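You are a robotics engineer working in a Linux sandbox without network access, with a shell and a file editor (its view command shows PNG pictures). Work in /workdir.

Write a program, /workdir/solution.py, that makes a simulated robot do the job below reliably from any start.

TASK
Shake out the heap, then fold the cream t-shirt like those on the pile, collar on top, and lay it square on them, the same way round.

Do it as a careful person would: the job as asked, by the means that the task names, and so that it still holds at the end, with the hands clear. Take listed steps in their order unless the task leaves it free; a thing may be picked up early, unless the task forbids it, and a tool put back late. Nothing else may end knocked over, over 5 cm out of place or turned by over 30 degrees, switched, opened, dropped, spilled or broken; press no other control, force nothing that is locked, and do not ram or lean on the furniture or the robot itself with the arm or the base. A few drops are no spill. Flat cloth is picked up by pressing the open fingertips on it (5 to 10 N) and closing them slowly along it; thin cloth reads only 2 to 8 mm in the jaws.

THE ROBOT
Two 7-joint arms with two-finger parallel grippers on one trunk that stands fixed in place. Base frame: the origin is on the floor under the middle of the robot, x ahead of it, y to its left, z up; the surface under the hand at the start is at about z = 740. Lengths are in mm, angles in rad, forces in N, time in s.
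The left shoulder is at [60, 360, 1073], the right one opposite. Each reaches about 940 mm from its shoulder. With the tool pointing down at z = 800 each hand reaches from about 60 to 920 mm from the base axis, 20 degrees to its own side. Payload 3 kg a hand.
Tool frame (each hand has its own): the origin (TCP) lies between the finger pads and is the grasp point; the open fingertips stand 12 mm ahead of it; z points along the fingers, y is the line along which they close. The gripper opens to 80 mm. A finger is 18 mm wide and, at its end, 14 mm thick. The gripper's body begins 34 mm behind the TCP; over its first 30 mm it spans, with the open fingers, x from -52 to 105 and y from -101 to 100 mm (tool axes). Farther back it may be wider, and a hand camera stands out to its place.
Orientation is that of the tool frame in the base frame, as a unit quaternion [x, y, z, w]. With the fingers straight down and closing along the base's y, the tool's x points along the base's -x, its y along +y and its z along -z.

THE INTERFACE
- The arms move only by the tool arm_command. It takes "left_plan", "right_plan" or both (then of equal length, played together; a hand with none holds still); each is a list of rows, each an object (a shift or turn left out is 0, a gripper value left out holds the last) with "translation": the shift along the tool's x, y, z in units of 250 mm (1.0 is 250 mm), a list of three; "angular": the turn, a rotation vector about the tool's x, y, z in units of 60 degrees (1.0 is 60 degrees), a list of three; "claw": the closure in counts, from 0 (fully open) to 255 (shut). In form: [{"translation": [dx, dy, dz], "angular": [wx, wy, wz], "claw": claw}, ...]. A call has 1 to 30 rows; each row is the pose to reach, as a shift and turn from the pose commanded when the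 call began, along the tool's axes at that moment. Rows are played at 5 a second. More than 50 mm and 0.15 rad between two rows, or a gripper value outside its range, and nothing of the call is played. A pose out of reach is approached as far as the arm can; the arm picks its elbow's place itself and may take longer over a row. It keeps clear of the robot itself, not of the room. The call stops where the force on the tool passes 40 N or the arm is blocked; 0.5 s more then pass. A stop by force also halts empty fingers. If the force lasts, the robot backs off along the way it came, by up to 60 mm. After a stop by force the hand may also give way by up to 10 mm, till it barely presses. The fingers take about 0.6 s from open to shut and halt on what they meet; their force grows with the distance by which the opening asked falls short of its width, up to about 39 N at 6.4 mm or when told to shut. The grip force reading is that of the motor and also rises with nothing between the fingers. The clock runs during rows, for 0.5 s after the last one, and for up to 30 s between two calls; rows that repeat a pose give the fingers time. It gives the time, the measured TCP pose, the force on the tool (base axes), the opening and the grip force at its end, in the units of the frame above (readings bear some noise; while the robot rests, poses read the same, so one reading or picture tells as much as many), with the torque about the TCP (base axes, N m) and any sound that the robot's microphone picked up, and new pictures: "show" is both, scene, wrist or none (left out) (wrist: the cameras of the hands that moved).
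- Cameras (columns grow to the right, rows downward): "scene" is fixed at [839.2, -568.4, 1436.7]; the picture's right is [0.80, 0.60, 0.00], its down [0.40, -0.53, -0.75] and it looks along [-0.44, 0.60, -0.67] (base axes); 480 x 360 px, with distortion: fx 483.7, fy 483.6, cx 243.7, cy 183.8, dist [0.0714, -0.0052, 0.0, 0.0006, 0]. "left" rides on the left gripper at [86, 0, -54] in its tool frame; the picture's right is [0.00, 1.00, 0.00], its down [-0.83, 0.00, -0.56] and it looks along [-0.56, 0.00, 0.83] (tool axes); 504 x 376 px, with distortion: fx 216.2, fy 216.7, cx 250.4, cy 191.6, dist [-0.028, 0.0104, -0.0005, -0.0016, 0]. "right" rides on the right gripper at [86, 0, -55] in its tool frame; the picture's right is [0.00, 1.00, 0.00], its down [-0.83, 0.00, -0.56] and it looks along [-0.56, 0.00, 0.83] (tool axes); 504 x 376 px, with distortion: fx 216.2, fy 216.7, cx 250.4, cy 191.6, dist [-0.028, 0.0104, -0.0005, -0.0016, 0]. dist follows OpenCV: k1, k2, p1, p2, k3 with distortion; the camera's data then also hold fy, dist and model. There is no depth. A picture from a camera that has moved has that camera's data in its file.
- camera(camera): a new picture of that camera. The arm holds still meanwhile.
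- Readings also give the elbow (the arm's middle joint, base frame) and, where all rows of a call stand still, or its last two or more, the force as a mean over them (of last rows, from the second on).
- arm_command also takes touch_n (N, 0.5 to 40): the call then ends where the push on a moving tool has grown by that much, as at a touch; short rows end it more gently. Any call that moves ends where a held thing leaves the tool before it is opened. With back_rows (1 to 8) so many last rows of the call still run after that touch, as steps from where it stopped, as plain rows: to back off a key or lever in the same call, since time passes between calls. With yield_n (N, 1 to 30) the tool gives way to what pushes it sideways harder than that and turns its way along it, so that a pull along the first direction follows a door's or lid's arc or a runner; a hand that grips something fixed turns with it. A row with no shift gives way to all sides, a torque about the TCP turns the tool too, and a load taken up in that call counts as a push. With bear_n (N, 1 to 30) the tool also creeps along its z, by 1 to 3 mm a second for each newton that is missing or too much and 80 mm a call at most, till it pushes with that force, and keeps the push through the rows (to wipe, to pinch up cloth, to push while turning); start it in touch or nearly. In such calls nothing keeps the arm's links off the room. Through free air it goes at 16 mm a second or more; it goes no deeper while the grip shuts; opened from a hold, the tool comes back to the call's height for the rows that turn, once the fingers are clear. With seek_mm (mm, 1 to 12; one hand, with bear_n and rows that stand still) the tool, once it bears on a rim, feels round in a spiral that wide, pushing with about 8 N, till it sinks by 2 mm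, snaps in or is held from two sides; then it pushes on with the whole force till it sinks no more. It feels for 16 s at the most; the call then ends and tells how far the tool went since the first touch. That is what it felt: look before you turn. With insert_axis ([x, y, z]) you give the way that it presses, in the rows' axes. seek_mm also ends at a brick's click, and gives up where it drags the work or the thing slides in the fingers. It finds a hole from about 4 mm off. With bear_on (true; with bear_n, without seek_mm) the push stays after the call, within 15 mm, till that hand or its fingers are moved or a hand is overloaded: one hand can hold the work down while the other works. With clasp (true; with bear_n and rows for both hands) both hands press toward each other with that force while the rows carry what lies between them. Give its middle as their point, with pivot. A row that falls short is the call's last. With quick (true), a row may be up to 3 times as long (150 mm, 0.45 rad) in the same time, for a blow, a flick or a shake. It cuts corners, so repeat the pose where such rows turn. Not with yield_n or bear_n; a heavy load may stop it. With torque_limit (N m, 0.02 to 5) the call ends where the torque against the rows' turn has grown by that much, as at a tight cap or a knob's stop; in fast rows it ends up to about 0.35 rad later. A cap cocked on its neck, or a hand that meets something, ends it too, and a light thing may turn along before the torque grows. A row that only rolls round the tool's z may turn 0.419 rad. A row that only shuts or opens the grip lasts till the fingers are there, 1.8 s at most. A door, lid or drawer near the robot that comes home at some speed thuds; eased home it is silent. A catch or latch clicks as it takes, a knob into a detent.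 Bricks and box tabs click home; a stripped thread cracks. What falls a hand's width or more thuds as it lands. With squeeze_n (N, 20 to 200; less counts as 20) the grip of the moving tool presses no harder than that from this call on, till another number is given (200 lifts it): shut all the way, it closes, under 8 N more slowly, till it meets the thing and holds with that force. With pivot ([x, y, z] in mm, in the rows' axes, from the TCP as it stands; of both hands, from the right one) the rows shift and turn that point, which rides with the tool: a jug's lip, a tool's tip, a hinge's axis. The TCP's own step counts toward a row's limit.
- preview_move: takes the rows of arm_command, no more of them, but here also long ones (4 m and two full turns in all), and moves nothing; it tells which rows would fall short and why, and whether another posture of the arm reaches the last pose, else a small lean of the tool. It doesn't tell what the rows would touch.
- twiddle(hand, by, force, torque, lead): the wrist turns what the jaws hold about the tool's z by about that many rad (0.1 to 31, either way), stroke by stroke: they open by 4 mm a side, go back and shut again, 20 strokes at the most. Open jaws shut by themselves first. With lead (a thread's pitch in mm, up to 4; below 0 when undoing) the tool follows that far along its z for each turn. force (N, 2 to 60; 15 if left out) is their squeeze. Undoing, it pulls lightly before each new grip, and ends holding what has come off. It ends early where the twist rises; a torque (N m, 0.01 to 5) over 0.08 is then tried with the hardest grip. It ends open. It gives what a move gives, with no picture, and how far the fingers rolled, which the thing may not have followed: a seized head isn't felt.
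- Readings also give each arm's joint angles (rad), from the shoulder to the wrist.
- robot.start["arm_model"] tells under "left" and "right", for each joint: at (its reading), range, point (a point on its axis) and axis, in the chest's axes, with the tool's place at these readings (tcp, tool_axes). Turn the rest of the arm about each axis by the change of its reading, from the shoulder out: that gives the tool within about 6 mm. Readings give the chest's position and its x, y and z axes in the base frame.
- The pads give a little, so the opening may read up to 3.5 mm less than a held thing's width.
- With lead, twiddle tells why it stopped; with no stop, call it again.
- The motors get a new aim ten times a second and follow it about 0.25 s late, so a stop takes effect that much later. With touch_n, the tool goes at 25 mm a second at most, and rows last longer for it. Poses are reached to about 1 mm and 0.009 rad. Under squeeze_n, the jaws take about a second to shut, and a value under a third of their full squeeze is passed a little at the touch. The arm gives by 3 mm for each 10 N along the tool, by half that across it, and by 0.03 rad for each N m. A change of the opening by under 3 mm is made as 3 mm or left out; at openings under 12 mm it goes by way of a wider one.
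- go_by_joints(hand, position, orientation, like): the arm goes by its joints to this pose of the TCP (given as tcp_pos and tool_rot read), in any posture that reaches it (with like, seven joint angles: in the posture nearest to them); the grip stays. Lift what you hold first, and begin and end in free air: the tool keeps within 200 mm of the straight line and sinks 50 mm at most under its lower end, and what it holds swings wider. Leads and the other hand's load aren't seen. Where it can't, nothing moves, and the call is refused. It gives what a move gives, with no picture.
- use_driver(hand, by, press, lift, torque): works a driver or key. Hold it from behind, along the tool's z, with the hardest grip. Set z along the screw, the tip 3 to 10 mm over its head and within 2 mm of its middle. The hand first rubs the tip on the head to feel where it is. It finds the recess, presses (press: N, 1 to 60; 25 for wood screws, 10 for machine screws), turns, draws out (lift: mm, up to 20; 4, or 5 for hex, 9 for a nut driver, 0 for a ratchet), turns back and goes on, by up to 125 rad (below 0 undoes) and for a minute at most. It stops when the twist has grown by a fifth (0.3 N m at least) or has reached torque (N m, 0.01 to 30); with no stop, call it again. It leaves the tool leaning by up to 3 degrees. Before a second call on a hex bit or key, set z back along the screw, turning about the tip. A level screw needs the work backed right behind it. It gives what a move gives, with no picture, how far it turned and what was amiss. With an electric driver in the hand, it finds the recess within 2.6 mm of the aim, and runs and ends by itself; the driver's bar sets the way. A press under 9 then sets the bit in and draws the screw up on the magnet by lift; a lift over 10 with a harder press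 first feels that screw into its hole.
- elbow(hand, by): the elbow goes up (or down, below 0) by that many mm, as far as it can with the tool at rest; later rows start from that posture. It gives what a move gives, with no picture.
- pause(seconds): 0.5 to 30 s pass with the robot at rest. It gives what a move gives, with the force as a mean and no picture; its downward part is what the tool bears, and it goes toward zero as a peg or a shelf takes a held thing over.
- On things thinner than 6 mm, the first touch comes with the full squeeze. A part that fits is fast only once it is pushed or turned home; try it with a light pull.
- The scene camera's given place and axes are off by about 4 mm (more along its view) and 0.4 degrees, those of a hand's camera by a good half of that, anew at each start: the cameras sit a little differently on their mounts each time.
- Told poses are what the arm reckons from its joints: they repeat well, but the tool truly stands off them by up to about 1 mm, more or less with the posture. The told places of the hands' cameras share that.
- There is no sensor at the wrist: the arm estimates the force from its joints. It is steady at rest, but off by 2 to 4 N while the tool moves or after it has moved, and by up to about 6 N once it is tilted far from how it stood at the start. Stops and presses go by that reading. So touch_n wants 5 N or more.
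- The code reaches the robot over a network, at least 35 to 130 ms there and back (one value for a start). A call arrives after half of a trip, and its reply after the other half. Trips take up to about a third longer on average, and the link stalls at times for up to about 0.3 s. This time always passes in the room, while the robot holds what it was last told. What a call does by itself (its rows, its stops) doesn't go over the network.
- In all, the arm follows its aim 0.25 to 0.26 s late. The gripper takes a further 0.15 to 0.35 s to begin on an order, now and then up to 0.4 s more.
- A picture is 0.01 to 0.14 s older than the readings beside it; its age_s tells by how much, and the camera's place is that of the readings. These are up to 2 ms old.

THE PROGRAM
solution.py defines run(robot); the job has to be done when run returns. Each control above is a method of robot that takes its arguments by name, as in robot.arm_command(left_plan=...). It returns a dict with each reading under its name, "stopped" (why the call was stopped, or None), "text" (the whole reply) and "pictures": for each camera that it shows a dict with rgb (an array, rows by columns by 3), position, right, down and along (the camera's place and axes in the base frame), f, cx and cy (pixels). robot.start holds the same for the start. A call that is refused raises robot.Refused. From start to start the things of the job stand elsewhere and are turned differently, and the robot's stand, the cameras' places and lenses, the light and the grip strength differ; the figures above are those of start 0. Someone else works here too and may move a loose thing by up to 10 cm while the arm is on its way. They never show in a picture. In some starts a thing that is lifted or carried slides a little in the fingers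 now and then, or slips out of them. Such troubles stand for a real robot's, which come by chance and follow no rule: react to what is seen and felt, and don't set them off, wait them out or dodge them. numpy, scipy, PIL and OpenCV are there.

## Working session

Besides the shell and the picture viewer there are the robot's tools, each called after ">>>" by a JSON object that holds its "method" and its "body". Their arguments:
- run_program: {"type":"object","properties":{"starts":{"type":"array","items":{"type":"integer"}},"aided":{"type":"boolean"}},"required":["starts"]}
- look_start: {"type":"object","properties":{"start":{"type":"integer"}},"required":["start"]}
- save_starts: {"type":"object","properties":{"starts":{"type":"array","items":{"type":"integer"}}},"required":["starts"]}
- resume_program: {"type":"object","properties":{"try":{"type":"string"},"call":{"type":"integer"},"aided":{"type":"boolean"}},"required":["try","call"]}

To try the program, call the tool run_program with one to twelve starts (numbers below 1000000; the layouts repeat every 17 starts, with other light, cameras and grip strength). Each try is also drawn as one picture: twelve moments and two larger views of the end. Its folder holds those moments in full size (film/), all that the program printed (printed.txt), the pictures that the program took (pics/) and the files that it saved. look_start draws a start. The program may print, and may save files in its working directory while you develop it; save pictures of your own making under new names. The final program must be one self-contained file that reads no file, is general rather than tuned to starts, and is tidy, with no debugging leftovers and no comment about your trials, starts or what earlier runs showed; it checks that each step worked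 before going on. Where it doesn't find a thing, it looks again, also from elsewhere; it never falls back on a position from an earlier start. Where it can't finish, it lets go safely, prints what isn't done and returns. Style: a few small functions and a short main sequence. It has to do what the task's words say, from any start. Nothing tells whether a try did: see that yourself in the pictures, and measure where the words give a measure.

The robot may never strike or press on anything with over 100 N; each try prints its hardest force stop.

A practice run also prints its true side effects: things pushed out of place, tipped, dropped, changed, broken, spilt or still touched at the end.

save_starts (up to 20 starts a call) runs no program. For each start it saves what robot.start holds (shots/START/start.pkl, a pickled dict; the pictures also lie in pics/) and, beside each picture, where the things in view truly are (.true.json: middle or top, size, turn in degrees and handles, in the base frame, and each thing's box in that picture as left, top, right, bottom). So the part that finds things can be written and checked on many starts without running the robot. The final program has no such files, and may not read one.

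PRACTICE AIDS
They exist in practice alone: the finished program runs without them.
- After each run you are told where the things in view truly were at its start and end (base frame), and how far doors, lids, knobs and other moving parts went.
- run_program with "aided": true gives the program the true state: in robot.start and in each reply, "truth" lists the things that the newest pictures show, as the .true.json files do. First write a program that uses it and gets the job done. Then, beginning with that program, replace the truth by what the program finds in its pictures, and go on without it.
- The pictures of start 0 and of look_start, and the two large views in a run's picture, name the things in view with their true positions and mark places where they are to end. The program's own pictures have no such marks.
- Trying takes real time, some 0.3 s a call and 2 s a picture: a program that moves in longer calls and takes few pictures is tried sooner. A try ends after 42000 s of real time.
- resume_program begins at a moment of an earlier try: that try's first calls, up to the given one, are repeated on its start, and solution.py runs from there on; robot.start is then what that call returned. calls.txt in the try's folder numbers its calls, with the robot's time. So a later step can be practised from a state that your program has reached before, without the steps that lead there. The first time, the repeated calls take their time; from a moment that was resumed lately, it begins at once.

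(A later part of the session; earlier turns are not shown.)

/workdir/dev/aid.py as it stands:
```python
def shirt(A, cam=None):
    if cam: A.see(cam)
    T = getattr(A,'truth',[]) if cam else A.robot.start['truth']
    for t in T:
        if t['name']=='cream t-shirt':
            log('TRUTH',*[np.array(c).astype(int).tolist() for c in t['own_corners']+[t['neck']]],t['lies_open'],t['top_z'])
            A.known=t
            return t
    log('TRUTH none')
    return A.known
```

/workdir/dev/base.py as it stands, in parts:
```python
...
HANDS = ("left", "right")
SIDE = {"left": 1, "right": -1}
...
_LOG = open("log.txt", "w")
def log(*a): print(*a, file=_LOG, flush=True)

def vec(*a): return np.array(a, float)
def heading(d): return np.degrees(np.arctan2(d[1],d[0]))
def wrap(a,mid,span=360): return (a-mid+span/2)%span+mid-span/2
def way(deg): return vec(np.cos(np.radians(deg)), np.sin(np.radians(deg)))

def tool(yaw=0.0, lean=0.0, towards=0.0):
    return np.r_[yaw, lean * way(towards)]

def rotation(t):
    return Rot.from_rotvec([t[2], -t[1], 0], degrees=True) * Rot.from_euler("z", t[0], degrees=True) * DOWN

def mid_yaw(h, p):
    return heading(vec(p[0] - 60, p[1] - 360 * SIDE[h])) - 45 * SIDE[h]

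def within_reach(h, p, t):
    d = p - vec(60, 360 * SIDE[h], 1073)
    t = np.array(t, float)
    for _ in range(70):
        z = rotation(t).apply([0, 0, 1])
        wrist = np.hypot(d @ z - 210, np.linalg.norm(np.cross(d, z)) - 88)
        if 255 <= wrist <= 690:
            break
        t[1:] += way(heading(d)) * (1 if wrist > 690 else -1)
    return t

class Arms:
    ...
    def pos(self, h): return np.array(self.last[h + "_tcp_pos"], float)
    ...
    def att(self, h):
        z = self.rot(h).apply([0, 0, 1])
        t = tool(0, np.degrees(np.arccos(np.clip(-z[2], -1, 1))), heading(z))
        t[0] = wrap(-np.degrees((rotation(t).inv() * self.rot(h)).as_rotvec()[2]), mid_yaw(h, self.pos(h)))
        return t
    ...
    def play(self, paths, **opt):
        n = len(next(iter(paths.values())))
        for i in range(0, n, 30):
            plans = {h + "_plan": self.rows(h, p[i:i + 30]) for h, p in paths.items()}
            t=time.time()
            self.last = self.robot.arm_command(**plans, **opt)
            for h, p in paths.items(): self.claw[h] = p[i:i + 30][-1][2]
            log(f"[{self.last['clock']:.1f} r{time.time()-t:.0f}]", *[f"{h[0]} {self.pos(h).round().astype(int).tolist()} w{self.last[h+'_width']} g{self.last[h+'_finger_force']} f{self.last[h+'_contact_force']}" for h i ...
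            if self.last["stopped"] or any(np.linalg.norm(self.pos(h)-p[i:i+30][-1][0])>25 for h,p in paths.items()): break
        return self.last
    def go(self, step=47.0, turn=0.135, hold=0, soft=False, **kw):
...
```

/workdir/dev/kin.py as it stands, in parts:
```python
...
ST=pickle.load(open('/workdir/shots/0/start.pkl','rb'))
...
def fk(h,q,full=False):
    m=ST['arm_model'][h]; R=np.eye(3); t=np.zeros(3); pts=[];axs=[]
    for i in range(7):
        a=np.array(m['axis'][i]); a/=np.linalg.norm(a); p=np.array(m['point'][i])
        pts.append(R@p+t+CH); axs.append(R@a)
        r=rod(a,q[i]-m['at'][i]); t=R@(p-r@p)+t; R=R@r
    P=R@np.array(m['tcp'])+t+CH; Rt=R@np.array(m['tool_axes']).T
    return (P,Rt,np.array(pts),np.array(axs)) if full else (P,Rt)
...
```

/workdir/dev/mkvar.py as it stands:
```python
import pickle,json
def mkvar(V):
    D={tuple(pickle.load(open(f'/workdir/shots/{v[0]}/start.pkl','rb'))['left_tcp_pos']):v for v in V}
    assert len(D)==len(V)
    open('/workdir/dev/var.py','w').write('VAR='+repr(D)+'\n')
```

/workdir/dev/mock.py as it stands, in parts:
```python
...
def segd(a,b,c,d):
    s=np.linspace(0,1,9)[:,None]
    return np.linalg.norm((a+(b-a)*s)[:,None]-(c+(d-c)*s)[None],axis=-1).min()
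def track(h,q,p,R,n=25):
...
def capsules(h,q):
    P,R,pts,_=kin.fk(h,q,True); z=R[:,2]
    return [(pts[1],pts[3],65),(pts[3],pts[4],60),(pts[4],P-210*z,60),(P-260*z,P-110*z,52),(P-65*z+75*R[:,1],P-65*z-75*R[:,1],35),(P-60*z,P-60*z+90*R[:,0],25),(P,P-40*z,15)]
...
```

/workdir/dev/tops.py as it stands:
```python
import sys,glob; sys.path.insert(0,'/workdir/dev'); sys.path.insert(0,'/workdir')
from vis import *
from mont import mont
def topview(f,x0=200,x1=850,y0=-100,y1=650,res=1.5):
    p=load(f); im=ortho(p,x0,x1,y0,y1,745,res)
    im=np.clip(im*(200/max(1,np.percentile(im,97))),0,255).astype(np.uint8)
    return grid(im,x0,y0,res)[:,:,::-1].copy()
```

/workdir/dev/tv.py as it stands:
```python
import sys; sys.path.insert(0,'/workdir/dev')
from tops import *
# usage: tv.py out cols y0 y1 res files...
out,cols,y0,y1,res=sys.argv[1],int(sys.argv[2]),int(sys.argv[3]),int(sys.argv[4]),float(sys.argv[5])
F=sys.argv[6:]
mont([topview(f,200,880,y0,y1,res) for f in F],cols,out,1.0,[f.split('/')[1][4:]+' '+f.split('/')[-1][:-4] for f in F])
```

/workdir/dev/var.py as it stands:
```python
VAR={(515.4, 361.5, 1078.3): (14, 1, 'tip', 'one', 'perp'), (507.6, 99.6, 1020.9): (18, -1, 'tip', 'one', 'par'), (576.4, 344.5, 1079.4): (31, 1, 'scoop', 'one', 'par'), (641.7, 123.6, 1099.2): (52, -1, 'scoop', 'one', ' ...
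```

```bash
cd /workdir; for n in 14 31 48 65 82 99 18 52 16 50 84 86; do echo -n "$n: "; awk '{printf "%.1f ", $2-p; p=$2}' runs/008_start$n/calls.txt | cut -d' ' -f1-40; done; cat runs/008_start99/log.txt | grep -v pic | cut -c1-200 | sed -n 24,80p
```

```text
14: 3.7 1.5 5.6 6.2 2.8 0.1 1.8 0.1 1.8 0.0 2.1 3.4 1.9 0.1 3.5 1.6 2.6 0.0 0.1 2.7 8.2 4.3 2.4 2.7 0.1 6.0 1.3 3.5 0.1 0.0 0.1 
31: 3.9 0.8 1.8 6.1 2.9 0.1 1.9 0.0 1.8 0.1 1.7 3.5 1.8 0.1 3.6 1.1 2.7 0.0 0.1 3.2 3.6 3.8 2.3 2.7 0.0 6.0 1.1 2.8 0.1 0.1 0.0 
48: 3.8 0.9 2.4 6.3 3.0 0.1 1.9 0.2 1.8 0.2 1.5 3.4 1.9 0.2 3.7 1.6 3.0 0.1 0.2 3.2 4.2 4.3 2.4 2.7 0.1 6.2 1.2 4.3 0.1 0.2 0.2 
65: 4.3 0.9 2.8 6.1 2.9 0.0 2.6 0.0 1.8 0.0 2.2 3.3 1.9 0.1 3.6 1.1 3.3 0.1 0.0 2.7 3.0 3.8 3.0 2.7 0.0 6.0 1.4 2.6 0.1 0.0 0.1 
82: 4.3 0.9 3.5 6.1 3.1 0.1 1.8 0.1 1.9 0.0 1.6 3.5 1.8 0.1 3.6 1.4 2.6 0.1 0.1 3.0 3.2 3.9 2.3 2.8 0.1 6.0 1.2 3.1 0.1 0.1 0.1 
99: 4.3 0.9 2.3 6.2 2.8 0.1 1.8 0.0 1.8 0.0 2.4 3.3 1.9 0.0 3.6 1.1 3.4 0.1 0.1 3.3 7.9 3.9 2.3 2.7 0.0 6.0 1.2 3.7 0.0 0.1 0.0 3.9 12.2 3.6 5.5 2.1 0.0 0.1 0.1 2.5
18: 3.8 0.8 2.0 4.7 2.9 0.1 1.4 0.1 1.9 0.1 2.3 3.6 2.0 0.1 3.7 1.6 3.0 0.1 0.2 4.1 2.8 4.1 2.3 2.8 0.1 5.9 1.4 3.6 0.1 0.2 0.1 
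52: 4.3 0.7 1.6 4.6 2.8 0.1 1.4 0.1 1.7 0.1 1.9 3.4 1.9 0.0 3.5 1.4 2.3 0.1 0.0 3.3 3.7 3.8 2.4 2.8 0.0 5.8 1.2 2.8 0.0 0.1 0.1 
16: 4.3 0.8 2.2 4.4 2.9 0.1 1.4 0.0 1.8 0.1 3.0 3.6 1.9 0.1 3.5 1.2 2.5 0.1 0.1 2.9 3.6 3.8 2.7 2.7 0.1 6.0 1.2 2.8 0.1 0.1 0.1 
50: 4.4 0.8 2.0 4.5 2.9 0.1 1.2 0.1 1.9 0.0 5.7 3.4 2.1 0.1 3.7 1.2 2.6 0.1 0.1 2.9 2.6 3.8 2.4 2.8 0.1 5.8 1.4 3.4 0.1 0.1 0.1 
84: 4.3 0.7 1.4 4.4 2.8 0.1 1.2 0.0 1.8 0.1 1.5 3.4 1.9 0.0 3.6 1.6 2.3 0.1 0.1 3.2 3.0 4.0 2.1 2.7 0.1 5.8 5.5 3.3 0.1 0.1 0.0 
86: 4.3 0.8 1.6 4.6 2.9 0.1 1.8 0.1 1.8 0.1 1.8 3.6 1.9 0.1 3.6 1.2 2.6 0.1 0.1 3.3 3.0 4.2 2.3 2.8 0.1 6.6 6.4 3.4 0.1 0.1 0.1 3.9 3.8 3.4 5.6 2.0 0.1 0.1 0.1 3.2
== sleeve
[39.4 r167] l [637, -21, 770] w49.9 g0.2 f[-1.8, 1.7, 0.5] 
[47.3 r459] l [638, -23, 755] w3.5 g44.1 f[-2.7, 1.3, 7.9] 
== flat
[51.2 r184] l [484, 103, 1337] w3.2 g43.6 f[-1.4, 0.7, 0.0] r [486, -136, 1290] w2.6 g44.3 f[0.0, 2.1, 0.4] 
[53.5 r85] l [485, 138, 1360] w3.2 g43.6 f[-1.6, 1.5, -0.8] r [485, -150, 1290] w2.6 g44.3 f[1.2, 2.0, 0.2] 
[56.2 r133] l [486, 139, 1360] w3.2 g44.5 f[-0.9, 0.9, -0.4] r [485, -150, 1290] w2.6 g44.3 f[0.8, 1.1, 0.8] 
TRUTH [475, -167, 1062] [476, -166, 1287] [486, 125, 1372] [496, 112, 845] [561, 155, 1107] 0.11 1372.0
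span 290.7510909836727
[62.2 r195] l [280, 141, 764] w3.2 g44.0 f[0.4, 1.4, 2.2] r [358, -140, 764] w2.6 g44.5 f[-0.5, 2.6, 2.0] 
[63.4 r35] l [280, 141, 764] w30.4 g0.2 f[-0.3, 2.2, 1.7] r [358, -140, 764] w29.8 g0.0 f[-0.5, 1.8, 1.6] 
[67.1 r25] l [520, 228, 1110] w80.0 g0.0 f[-0.6, 2.4, 0.2] r [519, -110, 1110] w79.7 g0.0 f[1.3, 1.7, 2.6] 
TRUTH [537, -144, 742] [262, -71, 751] [267, 124, 767] [756, 110, 741] [513, 237, 742] 0.68 777.0
TRUTH [537, -144, 742] [262, -71, 751] [267, 124, 767] [756, 110, 741] [513, 237, 742] 0.68 777.0
== side
[71.1 r17] l [744, 109, 770] w43.5 g0.1 f[0.2, 1.2, -1.3] r [536, -120, 770] w43.8 g0.1 f[0.2, 1.3, 1.7] 
[83.3 r206] r [537, -120, 754] w4.5 g9.9 f[1.5, 1.7, 7.5] l [744, 109, 755] w4.8 g6.6 f[-0.2, 0.8, 7.2] 
[86.9 r78] l [445, 207, 766] w4.8 g6.8 f[-0.6, 2.0, 0.6] r [474, -101, 765] w4.2 g9.8 f[0.7, 2.7, 0.7] 
[92.4 r135] l [445, 207, 766] w25.0 g0.0 f[-1.2, 2.2, 0.5] r [474, -101, 765] w25.3 g0.0 f[0.7, 2.7, 0.5] 
[94.5 r32] l [520, 231, 1061] w80.0 g0.0 f[-0.1, 0.0, -0.3] r [521, -109, 1060] w80.0 g0.0 f[-0.5, 1.2, 1.7] 
TRUTH [476, -124, 751] [272, -76, 751] [258, 176, 758] [448, 214, 754] [534, 239, 742] 0.49 797.0
TRUTH [476, -124, 751] [272, -76, 751] [258, 176, 758] [448, 214, 754] [534, 239, 742] 0.49 797.0
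== side
[97.2 r12] l [268, 169, 769] w44.2 g0.1 f[-0.8, 1.8, 0.0] r [286, -56, 770] w44.2 g0.1 f[1.1, 2.6, 1.5] 
[98.1 r18] r [286, -56, 764] w44.2 g0.0 f[3.0, 0.5, 0.4] l [268, 168, 764] w43.8 g0.2 f[-0.6, 2.9, 4.1] stopped in row 2 (left hand): the force on the tool passed its limit at 57 N (the readings
[100.9 r43] l [475, 100, 766] w0.0 g33.5 f[-0.6, 1.7, 0.8] r [326, -70, 768] w0.0 g31.8 f[1.5, 0.4, 1.7] 
[102.1 r30] l [475, 100, 766] w25.0 g0.1 f[-0.9, 1.8, 1.0] r [326, -70, 768] w25.0 g0.0 f[1.4, 0.3, 1.6] 
[105.0 r33] l [520, 230, 1060] w79.7 g0.1 f[-0.8, 2.1, 0.1] r [520, -110, 1060] w79.7 g0.0 f[0.6, 0.8, 1.5] 
TRUTH [479, -124, 750] [279, -83, 750] [258, 180, 758] [447, 211, 755] [534, 239, 742] 0.49 795.0
TRUTH [479, -124, 750] [279, -83, 750] [258, 180, 758] [447, 211, 755] [534, 239, 742] 0.49 795.0
== hem
[107.1 r4] r [400, -379, 1100] w79.7 g0.1 f[1.1, 2.2, 2.2] 
[111.1 r38] l [403, -96, 773] w49.6 g0.3 f[-0.6, 1.0, 0.6] 
[114.5 r77] l [405, -96, 759] w3.5 g44.3 f[-0.7, 2.1, 7.7] 
[117.4 r66] l [487, 159, 778] w3.5 g43.8 f[0.0, 0.6, 1.7] 
[118.6 r23] l [487, 159, 778] w25.3 g0.0 f[0.1, 0.8, 1.6] 
== spine
[123.3 r47] l [400, 421, 1149] w79.4 g0.0 f[-0.7, 0.4, 1.4] r [498, 43, 1048] w79.7 g0.0 f[1.0, 3.3, 0.2] 
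TRUTH [439, -16, 750] [446, 77, 766] [258, 171, 756] [441, 206, 752] [534, 233, 742] 0.32 813.0
[125.1 r12] r [471, 38, 779] w60.5 g0.0 f[2.2, 0.8, 5.1] 
[128.8 r96] r [470, 39, 767] w5.1 g44.0 f[1.1, 1.4, 6.8] 
[131.6 r57] r [533, 229, 1067] w4.8 g43.8 f[1.9, 1.2, -0.5] 
[136.2 r83] l [524, 103, 1000] w79.4 g0.1 f[0.2, 2.3, 0.8] r [692, -295, 1070] w4.5 g44.5 f[0.7, 1.7, 0.8] 
TRUTH [764, -318, 1056] [682, -358, 884] [713, -371, 795] [710, -231, 746] [684, -262, 824] 0.11 1076.0
[139.4 r60] r [436, -352, 813] w4.5 g44.0 f[1.7, 2.8, 6.9] 
TRUTH [495, -361, 849] [566, -383, 798] [691, -373, 756] [701, -238, 747] [635, -280, 790] 0.25 849.0
[141.5 r40] r [436, -352, 813] w45.1 g0.0 f[-0.1, 3.1, 1.0] 
[145.1 r37] r [544, -395, 1059] w80.0 g0.2 f[2.0, 3.3, 1.9] 
TRUTH [489, -370, 861] [569, -383, 794] [691, -374, 753] [702, -238, 746] [637, -281, 789] 0.26 861.0
TRUTH [489, -370, 861] [569, -383, 794] [691, -374, 753] [702, -238, 746] [637, -281, 789] 0.26 861.0
```

```bash
cd /workdir; python3 dev/tv.py /tmp/m2.png 4 -330 450 2.0 runs/008_start{14,31,48,65,82,99}/pics/02[2-4]_left.png runs/008_start{18,52,16,50,84,86}/pics/02[2-4]_right.png; R=runs/008_start99/pics; ls $R/*.png | xargs -n1 basename | tr '\n' ' '
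```

```text
000_left.png 000_right.png 000_scene.png 008_right.png 010_right.png 013_right.png 018_scene.png 023_left.png 024_scene.png 032_scene.png 037_right.png 038_left.png 039_scene.png 047_right.png 048_left.png 049_scene.png 056_right.png 057_left.png 058_scene.png 067_right.png 074_left.png 076_left.png 080_right.png 081_left.png 
```

View /tmp/m2.png

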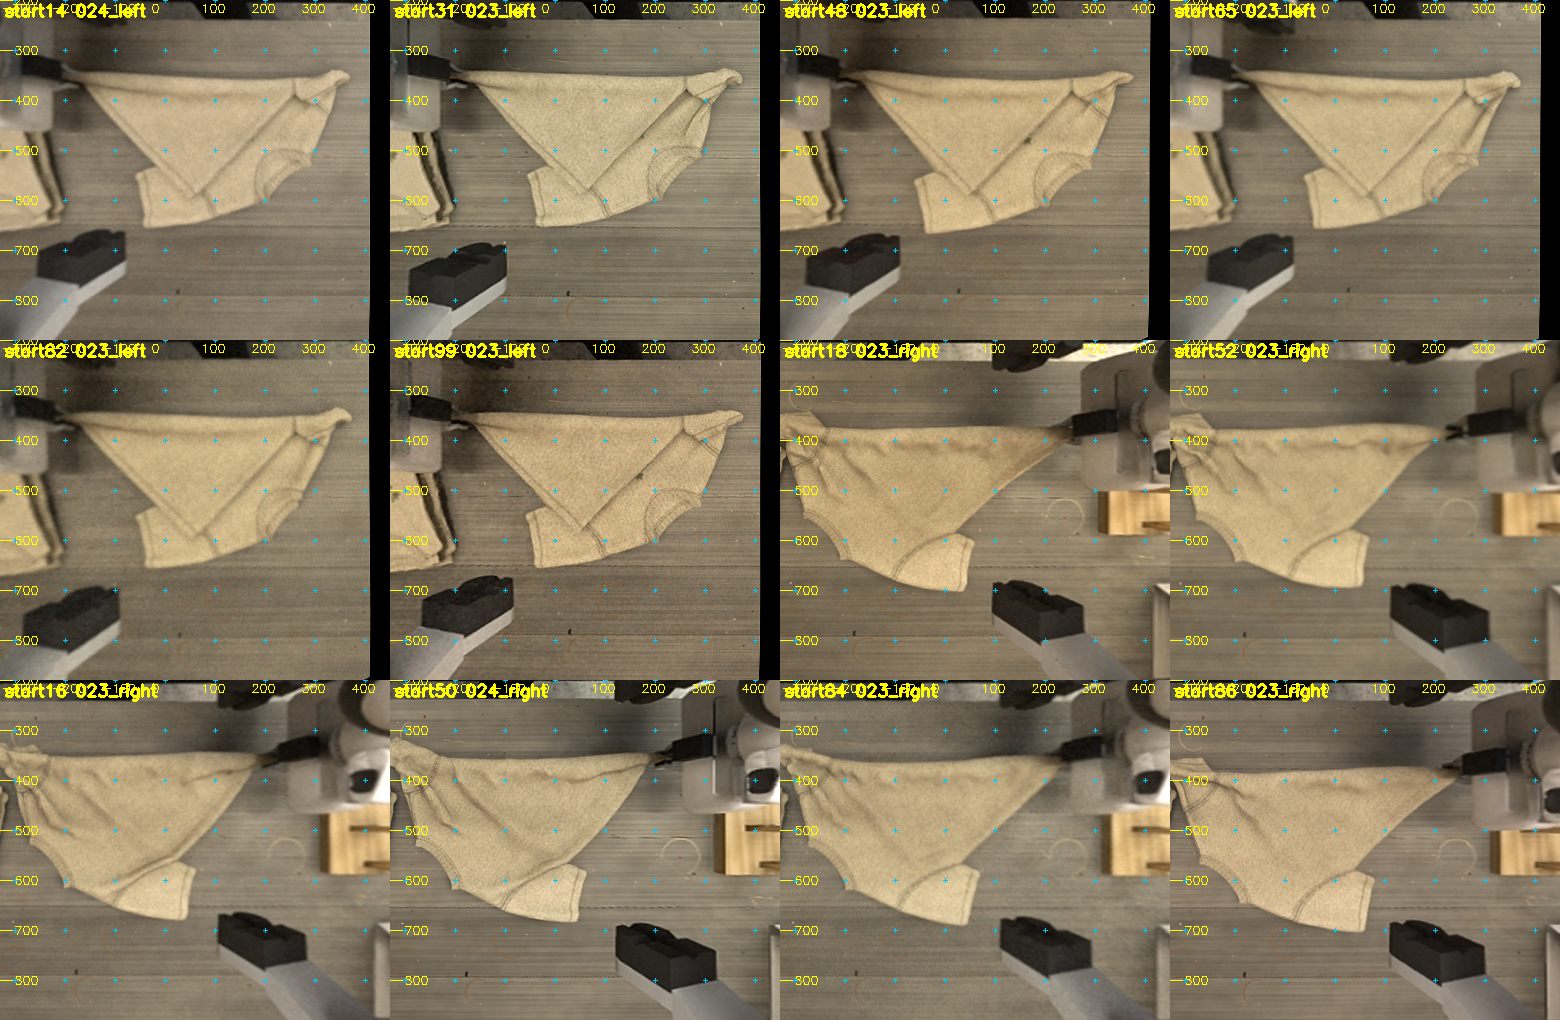

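>>> {"method": "save_starts", "body": {"starts": [116,133,150,167,184,201]}}

```text
shots/116: start.pkl, pics/000_scene.true.json, pics/000_right.true.json, pics/000_left.true.json
shots/133: start.pkl, pics/000_scene.true.json, pics/000_right.true.json, pics/000_left.true.json
shots/150: start.pkl, pics/000_scene.true.json, pics/000_right.true.json, pics/000_left.true.json
shots/167: start.pkl, pics/000_scene.true.json, pics/000_right.true.json, pics/000_left.true.json
shots/184: start.pkl, pics/000_scene.true.json, pics/000_right.true.json, pics/000_left.true.json
shots/201: start.pkl, pics/000_scene.true.json, pics/000_right.true.json, pics/000_left.true.json
```

```bash
cd /workdir; python3 dev/tv.py /tmp/m2.png 2 -230 450 0.9 runs/008_start31/pics/023_left.png runs/008_start99/pics/038_left.png; sed -n 5,8p runs/009_start14/log.txt | cut -c1-400
```

```text
[6.0 r6] r [573, -468, 776] w79.9 g0.1 f[2.7, -1.7, 1.9] 
[6.9 r2] r [574, -467, 757] w79.9 g0.1 f[1.5, -1.1, 0.5] 
[10.1 r9] r [544, -323, 761] w79.9 g0.1 f[1.0, -0.8, -0.7] stopped in row 14 (right hand): the force on the tool passed its limit at 40 N (the readin
[11.8 r3] r [545, -330, 950] w79.9 g0.0 f[2.1, -0.1, 0.2] 
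```

View /tmp/m2.png

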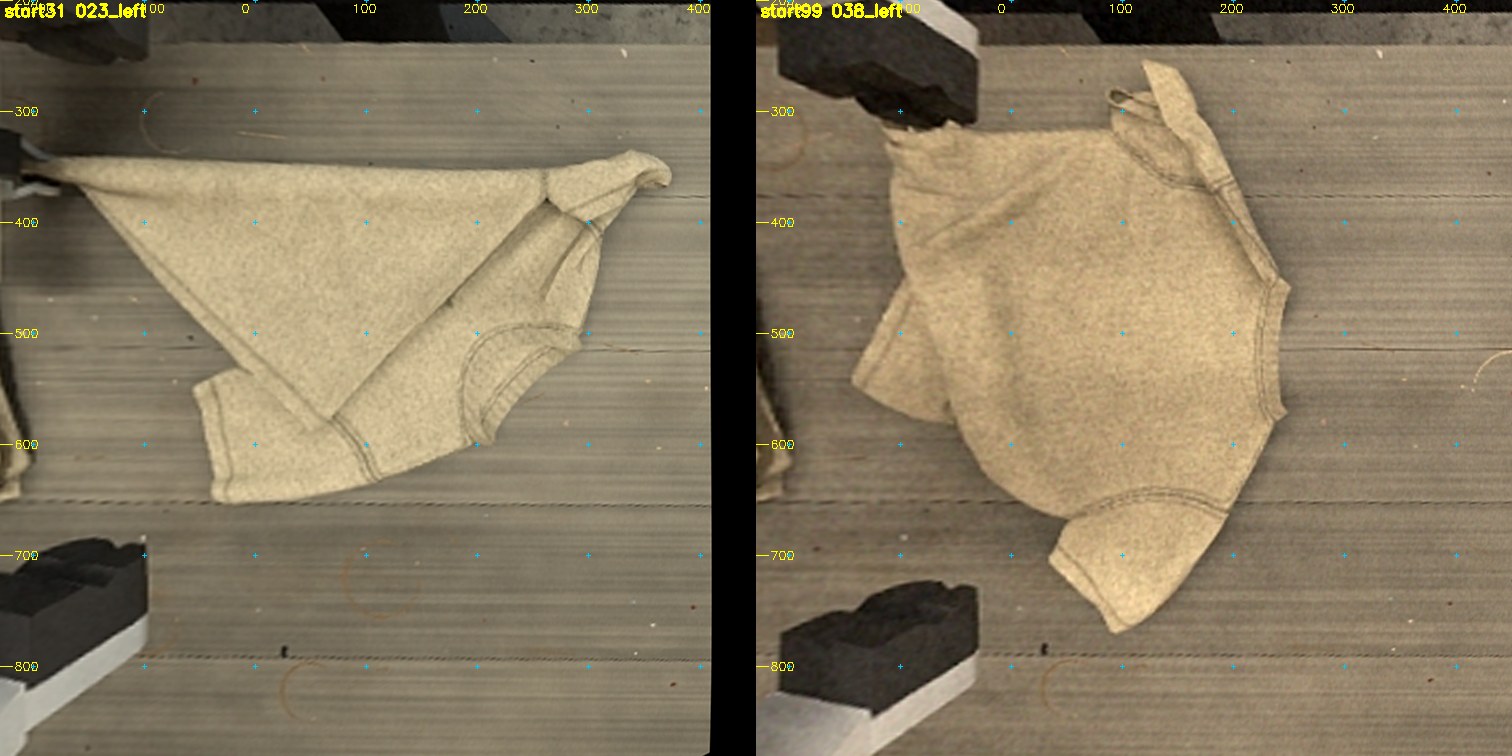

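```bash
cd /workdir; python3 - <<'E'
s=open('dev/base.py').read()
s=s.replace('''            if self.last["stopped"] or any''','''            print(self.last["text"][:1500],"\\n----",file=_TXT,flush=True)
            if self.last["stopped"] or any''')
s=s.replace('''def log(*a)''','''_TXT = open("text.txt", "w")
def log(*a)''')
s=s.replace("if 255 <= wrist <= 690","if 238 <= wrist <= 695").replace("wrist > 690","wrist > 695")
open('dev/base.py','w').write(s)
import sys; sys.path.insert(0,'dev')
from mkvar import mkvar
# start, shoulder distance, shoulder grip, sleeve grip, end lean of side fold, carry
mkvar([(14,70,'scoop','tip',25,'R'),(31,100,'scoop','tip',25,'R'),(48,70,'ridge','tip',0,'R'),(65,100,'scoop','pit',25,'R'),
(82,70,'scoop','tip',25,'Q'),(99,100,'scoop','tip',0,'Q'),(116,100,'ridge','tip',25,'Q'),
(133,70,'scoop','tip',0,'Q2'),(150,100,'scoop','tip',25,'Q2'),(167,70,'scoop','pit',0,'Q2'),
(184,85,'scoop','tip',25,'V'),(201,85,'scoop','tip',25,'Q2')])
E
cat > dev/e6.py <<'E'
def U(d): d=np.array(d,float)[:2]; return d/np.linalg.norm(d)
def P3(p,z): return vec(p[0],p[1],z)
def perp(d): return vec(-d[1],d[0])
def tag(A,t): log('==',t); A.robot.label=t
def mocked(A): return getattr(A.robot,'mock',False) is True
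def truth(A,cam,guess):
    if mocked(A): return [np.array(g,float) for g in guess]
    t=shirt(A,cam)
    return [np.array(c) for c in t['own_corners']+[t['neck']]]
def claw(w): return int(255*(1-w/80))
def scoop(A,spots,z=757,force=7,gap=10,high=830):
    # spots: hand -> (edge point, outward normal, bite, attitude)
    A.go(**{h:[(P3(e-o*(b-gap)/2,high),t,claw(b+gap)),(P3(e-o*(b-gap)/2,z+13),None)] for h,(e,o,b,t) in spots.items()})
    F=[0,0,0,0,.25,.5,.75,1]
    A.play({h:[(P3(e-o*((b-gap)/2*(1-f)+(b-3)*f),z+(5 if i==0 else 0)),A.att(h),claw((b+gap)*(1-f))) for i,f in enumerate(F)] for h,(e,o,b,t) in spots.items()},bear_n=force)
def release(A,hands,width=30):
    A.go(**{h:(A.pos(h)+vec(0,0,1),None,claw(width)) for h in hands},hold=1)
def look(A,x,y,guess,z=1150):
    A.go(**{h:[(A.pos(h)+vec(0,0,60),None),([x,y+SIDE[h]*140,z],tool(0,10,180),0)] for h in HANDS})
    for h in HANDS: c=truth(A,h,guess)
    return c
def shake(A,hands,d,n=2):
    A.play({h:[(A.pos(h)+k*np.array(d),A.att(h),255) for k in [.5,.5,-.5,-.5]*n+[0,0]] for h in hands},quick=True)
def arc(p,q,hgt,z1,t0,t1,n=6,z0=757):
    return [(P3(p[:2]+(q[:2]-p[:2])*(1-np.cos(a))/2,z0+(z1-z0)*a/np.pi+hgt*np.sin(a)),t0+(t1-t0)*a/np.pi) for a in np.linspace(0,np.pi,n+1)[1:]]
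def pair(c,E,half,out=8,fwd=0):
    # both hands side by side, closing along E; c is (x,y,z)
    return {h:(c+P3(perp(E)*SIDE[h]*half,0),np.r_[heading(E)-90*SIDE[h],-perp(E)*SIDE[h]*out+E*fwd]) for h in HANDS}
def seq(*hs): return {h:[k[h] for k in hs] for h in hs[0]}
def run(robot):
    A = Arms(robot)
    n,sd,sg,vg,el,vc=VAR[tuple(robot.start['left_tcp_pos'])]
    log('VARIANT',n,sd,sg,vg,el,vc)
    s=1; home,away='left','right'; X=vec(1,0)
    x0=235; yh=-150; yc=90
    t = shirt(A)
    pile=[t for t in robot.start['truth'] if 'folded' in t['name'] and t['centre'][2]>760]
    pile=pile[0] if pile else {'centre':[544,-327,771],'yaw':-78}
    c3, nk = np.array(t['own_corners'][3]), np.array(t['neck'])
    d=U(nk-c3); yaw=heading(d)+8; g=c3[:2]+d*10
    yaw=min(yaw,mid_yaw(home,g)+140)
    H=vec(470,s*60,1520)
    def sidepose(tip,dist,off,lean): return (tip+vec(off,-s*dist,0),tool(90*s,lean,90*s))
    tag(A,'heap')
    A.go(**{home:[(P3(g,850),tool(yaw),80),(P3(g,770),None)],away:([400,-s*330,1100],tool(90*s,50,90*s))})
    A.go(**{home:(P3(g,756),None)})
    A.go(**{home:(None,None,255)})
    RH=tool(-90*s,55,-40*s)
    A.go(**{home:[(P3(g,950),None),(H,RH)],away:sidepose(H-vec(0,0,490),300,-110,75)},soft=True)
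    shake(A,[home],(0,0,-110),1)
    tag(A,'air')
    G=[H-vec(0,0,490)]*5
    c=truth(A,away,G)
    tip=c[1]+vec(0,0,20)
    A.go(**{away:[sidepose(tip,150,40,90),sidepose(tip,70,0,100),sidepose(tip,-8,0,100)]},soft=True)
    A.go(**{away:(None,None,255)})
    tag(A,'diag')
    ym=yh+s*240; xh=x0+370
    def hold(x,z,y0,y1,lean=15,dx=0,dz=0,tw=0): return {away:([x,y0,z],tool(90*s+tw*s,lean,90*s)),home:([x+dx,y1,z+dz],tool(-90*s-tw*s,lean,-90*s))}
    w=257
    A.go(**seq(hold(xh-50,1100,ym-s*190,ym+s*190,50,dz=150),hold(xh,1090,ym-s*240,ym+s*240,20),hold(x0+490,1050,ym-s*w,ym+s*w),hold(x0+130,775,ym-s*w,ym+s*w,10)),soft=True)
    release(A,HANDS,40)
    c=look(A,400,130,[[0,0,0],[0,0,0],[654,-29,0],[351,369,0],[559,237,0]],1100)
    tag(A,'shoulders')
    nk=c[4][:2]
    d3,d2=way(171),way(-71)
    e3,e2=nk+vec(-49,56)+d3*sd,nk+vec(39,-25)+d2*sd
    if sg=='scoop':
        scoop(A,{'left':(e3,-perp(d3),25,tool(-9)),'right':(e2,perp(d2),25,tool(109))})
        yl,yr=-90,90
    else:
        scoop(A,{'left':(e3+perp(d3)*13+d3*18,d3,20,tool(81)),'right':(e2-perp(d2)*13+d2*18,d2,20,tool(199-180))},gap=18)
        yl,yr=0,0
    half=58+sd*0.86-12
    def sh(x,z,hw,out=12,fwd=0): return {h:(vec(x,yc+SIDE[h]*hw,z),np.r_[y,fwd,-SIDE[h]*out]) for h,y in (('left',yl),('right',yr))}
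    A.go(**seq({h:(A.pos(h)+vec(0,0,120),None) for h in HANDS},sh(560,1290,half-3,20)),soft=True)
    A.go(**sh(560,1290,half+12,20),step=8,touch_n=5)
    half=abs(A.pos('left')[1]-A.pos('right')[1])/2-3; log('half',half)
    shake(A,HANDS,(80,0,0))
    c=truth(A,'scene',G)
    xs=325
    A.go(**seq(sh(790,1230,half),sh(780,1160,half),sh(xs+50,785,half,8),sh(xs,768,half,8,10)),soft=True,step=45)
    release(A,HANDS)
    FL=[[735,yc-170,0],[735,yc+170,0],[416,yc+253,0],[416,yc-253,0],[275,yc,0]]
    c=look(A,430,yc,FL)
    m=(c[0]+c[1])[:2]/2; T=U(c[4][:2]-m); Lc=np.linalg.norm(c[4][:2]-m); log('L',Lc,'W',np.linalg.norm(c[0]-c[1]))
    if np.linalg.norm(c[0]-c[1])<250 or Lc<380: log('not flat'); return
    top=c[4][:2]+T*14; half=105
    for hem,slv in ((0,3),(1,2)):
        tag(A,'side')
        u=perp(T); u*=np.sign(u@(c[hem][:2]-m))
        far,near=('left','right') if u[1]>0 else ('right','left')
        e0=c[hem][:2]+T*20
        if vg=='tip': e1,b1,gp,p1=c[slv][:2],30,10,top-T*156+u*226
        else: e1,b1,gp=top-T*140+u*185,28,10; p1=e1-u*25
        # cameras away from each other
        t0,t1=tool(wrap(heading(T),0)),tool(wrap(heading(T),0))
        t0=tool(wrap(heading(T),mid_yaw(far,e0),180)); t1=tool(wrap(heading(T),0,180))
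        scoop(A,{far:(e0,u,22,t0),near:(e1,u,b1,t1)})
        ways={}
        for h,p,t in ((far,A.pos(far)[:2],t0),(near,p1,t1)):
            r=(p-top)@u-half
            ways[h]=[(P3(p,772),t)]+arc(p,p-2*r*u,0.85*r,776 if el else 768,t,t+np.r_[0,u*el],z0=762)
        A.go(**ways,step=35,soft=True)
        release(A,HANDS,25)
        gc=[g.copy() for g in c]
        for i in (hem,slv): gc[i][:2]-=2*((gc[i][:2]-top)@u-half)*u
        c=look(A,430,yc,gc,z=1100)
    tag(A,'collar')
    E=-T; top=c[4][:2]+T*14; hem=(c[0]+c[1])[:2]/2; hem=top+E*((hem-top)@E); hw=86
    P=pair(P3(top+E*15,0),E,hw)
    scoop(A,{h:(p[:2],T,44,t) for h,(p,t) in P.items()},z=760)
    p=top+E*56
    pc=np.array(pile['centre'][:2]); F=way(pile['yaw']+90)
    def on(e,z,fwd=0,hw=hw): return pair(P3(pc+F*e,z),F,hw,8,fwd)
    if vc=='R':
        A.go(**seq(*[pair(P3(p+E*a,z),E,hw) for a,z in ((15,850),(80,980),(200,1100),(330,1190),(370,1260))]),soft=True)
        A.go(**on(123,1260),soft=True,hold=2)
        truth(A,'scene',c)
        A.go(**seq(on(123,1205),on(-105,1000),on(-60,975),on(10,910),on(50,850,-8),on(66,815,-15)),soft=True,step=35)
    else:
        q=hem+E*(8-56); r=(q-p)@E/2
        A.go(**seq(*[pair(w,E,hw,8,t[1]) for w,t in arc(p,q,0.85*r,782,vec(0,0,0),vec(0,-12,0),8,762)]),soft=True,step=40)
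        release(A,HANDS,30)
        c=look(A,500,yc,[c[0],c[1],c[2],c[3],P3(hem,0)],z=1080)
        tag(A,'carry')
        spine=(c[4][:2]+E*14+hem)/2-E*((hem-top)@E/2)
        spine=top+E*((spine-top)@E); log('spine',spine)
        if vc=='Q':
            scoop(A,{h:(p[:2],T,36,t) for h,(p,t) in pair(P3(spine,0),E,84).items()},z=763,gap=18,force=8)
            A.go(**seq(*[pair(P3(spine+E*a,z),E,84) for a,z in ((40,830),(100,930),(190,1010),(210,1070))]),soft=True)
            A.go(**on(132,1070,hw=84),soft=True,hold=2)
            truth(A,'scene',c)
            A.go(**seq(on(132,1005,hw=84),on(-75,825,hw=84),on(-92,815,12,hw=84)),soft=True,step=35)
        elif vc=='Q2':
            scoop(A,{h:(p[:2],E,56,t) for h,(p,t) in pair(P3(hem,0),E,84).items()},z=763,gap=14,force=8)
            A.go(**seq(*[pair(P3(hem-E*a,z),E,84) for a,z in ((60,830),(110,910),(190,980),(210,1040))]),soft=True)
            A.go(**on(-130,1040,hw=84),soft=True,hold=2)
            truth(A,'scene',c)
            A.go(**seq(on(-130,975,hw=84),on(45,825,hw=84),on(64,815,-12,hw=84)),soft=True,step=35)
        else:
            A.go(left=([400,420,1150],tool(-45),0))
            scoop(A,{'right':(spine,T,36,tool(heading(E)+90))},z=763,gap=18,force=8)
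            A.go(right=[(P3(spine+E*a,z),None) for a,z in ((40,830),(100,930),(190,1010),(210,1070))],soft=True)
            A.go(right=(P3(pc+F*132,1070),tool(heading(F)+90)),left=(P3(pc+vec(-20,430),1000),tool(-90,50,-90)),soft=True,hold=2)
            truth(A,'left',c)
            A.go(right=[(P3(pc+F*132,1005),None),(P3(pc-F*75,825),None),(P3(pc-F*92,815),None)],soft=True,step=35)
    tag(A,'end')
    release(A,HANDS if vc!='V' else ['right'],40)
    look(A,450,-250,c,z=1080)
E
cat dev/base.py dev/aid.py dev/var.py dev/e6.py > solution.py; python3 dev/mock.py solution.py 14 48 65 82 133 184 2>&1 | cut -c1-200
```

```text
start 14: 96s 35 calls
  start 14 call 10 t=27 diag: left joint4 margin 0.09 at [367. 343. 849.] q=[ 0.65 -0.19 -0.69  2.94  0.09  0.46 -1.6 ]
  start 14 call 11 t=31 shoulders: arms gap 33 at L[416. 281. 990.] R[487.  53. 990.]
  start 14 call 18 t=50 shoulders: left joint4 margin 0.08 at [325. 205. 814.] q=[ 1.15  0.   -0.61  2.96  0.13  0.26 -1.16]
  start 14 call 19 t=53 side: arms gap -64 at L[ 417. -128.  851.] R[696. -72. 851.]
  start 14 call 20 t=55 side: arms gap -34 at L[ 416. -153.  762.] R[715. -74. 762.]
  start 14 call 21 t=58 side: arms gap -50 at L[ 417. -117.  819.] R[715. -54. 785.]
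  start 14 call 23 t=62 side: arms gap 38 at L[ 427.  201. 1039.] R[ 496.  -31. 1039.]
  start 14 call 24 t=65 side: arms gap -44 at L[671. 250. 872.] R[418. 274. 872.]
  start 14 call 25 t=67 side: arms gap -3 at L[715. 241. 757.] R[416. 316. 757.]
  start 14 call 26 t=70 side: arms gap -41 at L[715. 225. 794.] R[417. 273. 840.]
  start 14 call 28 t=74 side: arms gap 39 at L[ 496.  211. 1039.] R[ 427.  -21. 1039.]
  start 14 call 29 t=77 collar: left joint4 margin 0.10 at [293. 176. 817.] q=[ 0.78 -0.02 -0.11  2.94  0.29  0.38 -1.18]
  start 14 call 31 t=83 collar: left joint4 margin 0.09 at [333. 176. 853.] q=[ 0.83 -0.14 -0.25  2.94  0.26  0.33 -1.23]
start 48: 94s 35 calls
  start 48 call 10 t=27 diag: left joint4 margin 0.09 at [367. 343. 849.] q=[ 0.66 -0.19 -0.71  2.95  0.08  0.46 -1.59]
  start 48 call 11 t=30 shoulders: arms gap 30 at L[412. 283. 949.] R[520.  66. 949.]
  start 48 call 12 t=32 shoulders: arms gap 29 at L[438. 291. 757.] R[609. 141. 757.]
  start 48 call 13 t=36 shoulders: arms gap 6 at L[ 496.  245. 1073.] R[ 586.   68. 1073.]
  start 48 call 16 t=45 shoulders: arms gap 23 at L[325. 205. 768.] R[325. -25. 768.]
  start 48 call 17 t=46 shoulders: arms gap 23 at L[325. 205. 769.] R[325. -25. 769.]
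  start 48 call 18 t=48 shoulders: left joint4 margin 0.08 at [325. 205. 813.] q=[ 0.99  0.   -0.44  2.96  0.14  0.25  0.41]
  start 48 call 18 t=48 shoulders: arms gap 22 at L[325. 205. 813.] R[325. -25. 813.]
  start 48 call 19 t=51 side: arms gap -69 at L[ 417. -128.  851.] R[696. -72. 851.]
  start 48 call 20 t=54 side: arms gap -35 at L[ 416. -153.  762.] R[715. -74. 762.]
  start 48 call 21 t=57 side: arms gap -59 at L[ 417. -116.  818.] R[715. -53. 784.]
  start 48 call 23 t=60 side: arms gap 38 at L[ 427.  201. 1038.] R[ 496.  -31. 1038.]
  start 48 call 24 t=63 side: arms gap -66 at L[644. 248. 897.] R[419. 238. 897.]
  start 48 call 25 t=66 side: arms gap 3 at L[715. 241. 757.] R[416. 316. 757.]
  start 48 call 26 t=69 side: arms gap -65 at L[715. 214. 799.] R[417. 245. 856.]
  start 48 call 28 t=72 side: arms gap 38 at L[ 496.  211. 1038.] R[ 427.  -21. 1038.]
  start 48 call 29 t=76 collar: left joint4 margin 0.10 at [293. 176. 817.] q=[ 0.88 -0.02 -0.21  2.94  0.28  0.38 -1.17]
  start 48 call 31 t=82 collar: left joint4 margin 0.09 at [333. 176. 853.] q=[ 0.91 -0.14 -0.34  2.95  0.22  0.33 -1.21]
start 65: 93s 35 calls
  start 65 call 10 t=27 diag: left joint4 margin 0.09 at [367. 343. 849.] q=[ 0.65 -0.19 -0.69  2.94  0.09  0.46 -1.6 ]
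  start 65 call 18 t=50 shoulders: left joint4 margin 0.08 at [325. 231. 814.] q=[ 1.14 -0.02 -0.69  2.96  0.11  0.33 -1.23]
  start 65 call 19 t=53 side: arms gap -23 at L[401. -86. 816.] R[715. -74. 816.]
  start 65 call 20 t=55 side: arms gap -12 at L[401. -86. 762.] R[715. -74. 762.]
  start 65 call 21 t=57 side: arms gap 1 at L[401. -70. 769.] R[715. -61. 769.]
  start 65 call 23 t=61 side: arms gap 29 at L[ 423.  186. 1039.] R[ 496.  -31. 1039.]
  start 65 call 24 t=64 side: arms gap 20 at L[715. 254. 813.] R[401. 266. 813.]
  start 65 call 25 t=66 side: arms gap 27 at L[715. 254. 757.] R[401. 266. 757.]
  start 65 call 26 t=68 side: arms gap 25 at L[715. 241. 769.] R[401. 250. 769.]
  start 65 call 28 t=71 side: arms gap 30 at L[ 496.  211. 1039.] R[ 423.   -6. 1039.]
  start 65 call 29 t=75 collar: left joint4 margin 0.10 at [293. 176. 817.] q=[ 0.59 -0.02  0.09  2.94  0.3   0.38 -1.19]
  start 65 call 31 t=81 collar: left joint4 margin 0.10 at [333. 176. 853.] q=[ 0.61 -0.13 -0.01  2.94  0.35  0.34 -1.3 ]
start 82: 107s 40 calls
  start 82 call 10 t=27 diag: left joint4 margin 0.09 at [367. 343. 849.] q=[ 0.64 -0.19 -0.69  2.94  0.09  0.46 -1.6 ]
  start 82 call 11 t=31 shoulders: arms gap 33 at L[416. 281. 990.] R[487.  53. 990.]
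  start 82 call 18 t=50 shoulders: left joint4 margin 0.08 at [325. 205. 814.] q=[ 1.15  0.   -0.61  2.96  0.13  0.26 -1.16]
  start 82 call 19 t=53 side: arms gap -64 at L[ 417. -128.  851.] R[696. -72. 851.]
  start 82 call 20 t=55 side: arms gap -34 at L[ 416. -153.  762.] R[715. -74. 762.]
  start 82 call 21 t=59 side: arms gap -50 at L[ 417. -117.  819.] R[715. -54. 785.]
  start 82 call 23 t=62 side: arms gap 38 at L[ 427.  201. 1039.] R[ 496.  -31. 1039.]
  start 82 call 24 t=65 side: arms gap -44 at L[671. 250. 872.] R[418. 274. 872.]
  start 82 call 25 t=67 side: arms gap -3 at L[715. 241. 757.] R[416. 316. 757.]
  start 82 call 26 t=71 side: arms gap -41 at L[715. 225. 794.] R[417. 273. 840.]
  start 82 call 28 t=74 side: arms gap 39 at L[ 496.  211. 1039.] R[ 427.  -21. 1039.]
  start 82 call 29 t=78 collar: left joint4 margin 0.10 at [293. 176. 817.] q=[ 0.78 -0.02 -0.11  2.94  0.29  0.38 -1.18]
  start 82 call 31 t=84 collar: left joint4 margin 0.12 at [339. 176. 835.] q=[ 0.78 -0.04 -0.16  2.92  0.5   0.27 -1.43]
  start 82 call 38 t=103 carry: arms gap 27 at L[ 437. -264.  815.] R[ 471. -428.  815.]
  start 82 call 39 t=104 end: arms gap 27 at L[ 437. -264.  816.] R[ 471. -428.  816.]
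  start 82 call 40 t=107 end: arms gap 38 at L[ 437. -264.  863.] R[ 471. -428.  863.]
start 133: 107s 40 calls
  start 133 call 10 t=27 diag: left joint4 margin 0.09 at [367. 343. 849.] q=[ 0.65 -0.19 -0.69  2.94  0.09  0.46 -1.6 ]
  start 133 call 11 t=31 shoulders: arms gap 33 at L[416. 281. 990.] R[487.  53. 990.]
  start 133 call 18 t=50 shoulders: left joint4 margin 0.08 at [325. 205. 814.] q=[ 1.15  0.   -0.61  2.96  0.13  0.26 -1.16]
  start 133 call 19 t=53 side: arms gap -65 at L[ 417. -128.  851.] R[696. -72. 851.]
  start 133 call 20 t=55 side: arms gap -34 at L[ 416. -153.  762.] R[715. -74. 762.]
  start 133 call 21 t=59 side: arms gap -55 at L[ 417. -116.  818.] R[715. -53. 784.]
  start 133 call 23 t=62 side: arms gap 38 at L[ 427.  201. 1038.] R[ 496.  -31. 1038.]
  start 133 call 24 t=65 side: arms gap -61 at L[644. 248. 897.] R[419. 238. 897.]
  start 133 call 25 t=67 side: arms gap 2 at L[715. 241. 757.] R[416. 316. 757.]
  start 133 call 26 t=71 side: arms gap -63 at L[715. 214. 799.] R[417. 245. 856.]
  start 133 call 28 t=74 side: arms gap 38 at L[ 496.  211. 1038.] R[ 427.  -21. 1038.]
  start 133 call 29 t=78 collar: left joint4 margin 0.10 at [293. 176. 817.] q=[ 0.84 -0.02 -0.17  2.94  0.29  0.38 -1.18]
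  start 133 call 31 t=84 collar: left joint4 margin 0.12 at [339. 176. 835.] q=[ 0.84 -0.04 -0.22  2.92  0.49  0.27 -1.42]
start 184: 109s 41 calls
  start 184 call 10 t=27 diag: left joint4 margin 0.09 at [367. 343. 849.] q=[ 0.65 -0.19 -0.69  2.94  0.09  0.46 -1.6 ]
  start 184 call 11 t=31 shoulders: arms gap 41 at L[ 408.  280. 1008.] R[ 474.   37. 1008.]
  start 184 call 18 t=50 shoulders: left joint4 margin 0.08 at [325. 218. 814.] q=[ 1.14 -0.01 -0.64  2.96  0.12  0.29 -1.19]
  start 184 call 19 t=53 side: arms gap -65 at L[ 417. -128.  851.] R[696. -72. 851.]
  start 184 call 20 t=55 side: arms gap -34 at L[ 416. -153.  762.] R[715. -74. 762.]
  start 184 call 21 t=58 side: arms gap -51 at L[ 417. -117.  819.] R[715. -54. 785.]
  start 184 call 23 t=62 side: arms gap 38 at L[ 427.  201. 1039.] R[ 496.  -31. 1039.]
  start 184 call 24 t=65 side: arms gap -44 at L[671. 250. 872.] R[418. 274. 872.]
  start 184 call 25 t=67 side: arms gap -3 at L[715. 254. 762.] R[416. 333. 762.]
  start 184 call 26 t=70 side: arms gap -40 at L[715. 225. 794.] R[417. 273. 840.]
  start 184 call 28 t=74 side: arms gap 39 at L[ 496.  211. 1039.] R[ 427.  -21. 1039.]
  start 184 call 29 t=77 collar: left joint4 margin 0.10 at [293. 176. 817.] q=[ 0.78 -0.02 -0.11  2.94  0.29  0.38 -1.18]
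  start 184 call 31 t=83 collar: left joint4 margin 0.12 at [339. 176. 835.] q=[ 0.78 -0.04 -0.15  2.92  0.5   0.27 -1.43]
```

```bash
cd /workdir; cat > /tmp/t.py <<'E'
import sys; sys.path.insert(0,'/workdir/dev')
from mock import *
from kin import *
def gap(Lp,Lt,Rp,Rt):
    q={}
    for h,p,t in (('left',Lp,Lt),('right',Rp,Rt)):
        p=vec(*p); t=within_reach(h,p,t); qq=np.array(ST[h+'_joint angles']); p0,_=fk(h,qq)
        for f in np.linspace(0,1,25): qq=track(h,qq,p0+(p-p0)*f,rotation(t*f).as_matrix())
        q[h]=qq
    G=[(round(segd(a,b,c,d)-r1-r2),i,j) for i,(a,b,r1) in enumerate(capsules('left',q['left'])) for j,(c,d,r2) in enumerate(capsules('right',q['right']))]
    return min(G),q['left'].round(1),q['right'].round(1)
for yc in (90,):
  for ln,tw in ((0,0),(20,0),(35,0),(35,-30),(35,-90)):
    for fl in (0,15):
        print(yc,ln,tw,fl,'R flap',gap((416,yc-235,780),tool(-180,ln,tw),(715,yc-160,775),tool(0,fl,0))[0],'L flap',gap((715,yc+160,775),tool(0,fl,0),(416,yc+235,780),tool(180,ln,-tw))[0],
          'mid',gap((416,yc-105,860),tool(-180,ln*.7,tw),(715,yc-105,790),tool(0,fl,0))[0],gap((715,yc+105,790),tool(0,fl,0),(416,yc+105,860),tool(180,ln*.7,-tw))[0])
E
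python3 /tmp/t.py
```

```text
90 0 0 0 R flap (-16, 3, 1) L flap (-8, 1, 3) mid (31, 2, 1) (-30, 1, 3)
90 0 0 15 R flap (-35, 3, 1) L flap (-32, 1, 3) mid (22, 2, 1) (-38, 1, 3)
90 20 0 0 R flap (53, 3, 1) L flap (59, 1, 3) mid (62, 2, 1) (6, 1, 3)
90 20 0 15 R flap (38, 3, 1) L flap (41, 1, 3) mid (41, 5, 1) (-8, 1, 3)
90 35 0 0 R flap (95, 1, 1) L flap (60, 0, 3) mid (72, 5, 1) (40, 1, 3)
90 35 0 15 R flap (67, 5, 1) L flap (65, 0, 3) mid (46, 5, 1) (17, 1, 5)
90 35 -30 0 R flap (75, 1, 1) L flap (88, 0, 3) mid (81, 5, 1) (62, 1, 5)
90 35 -30 15 R flap (55, 1, 1) L flap (58, 1, 5) mid (55, 5, 1) (23, 1, 5)
90 35 -90 0 R flap (76, 5, 5) L flap (60, 1, 3) mid (80, 4, 1) (56, 1, 2)
90 35 -90 15 R flap (66, 2, 1) L flap (29, 1, 2) mid (54, 5, 1) (26, 1, 5)
```

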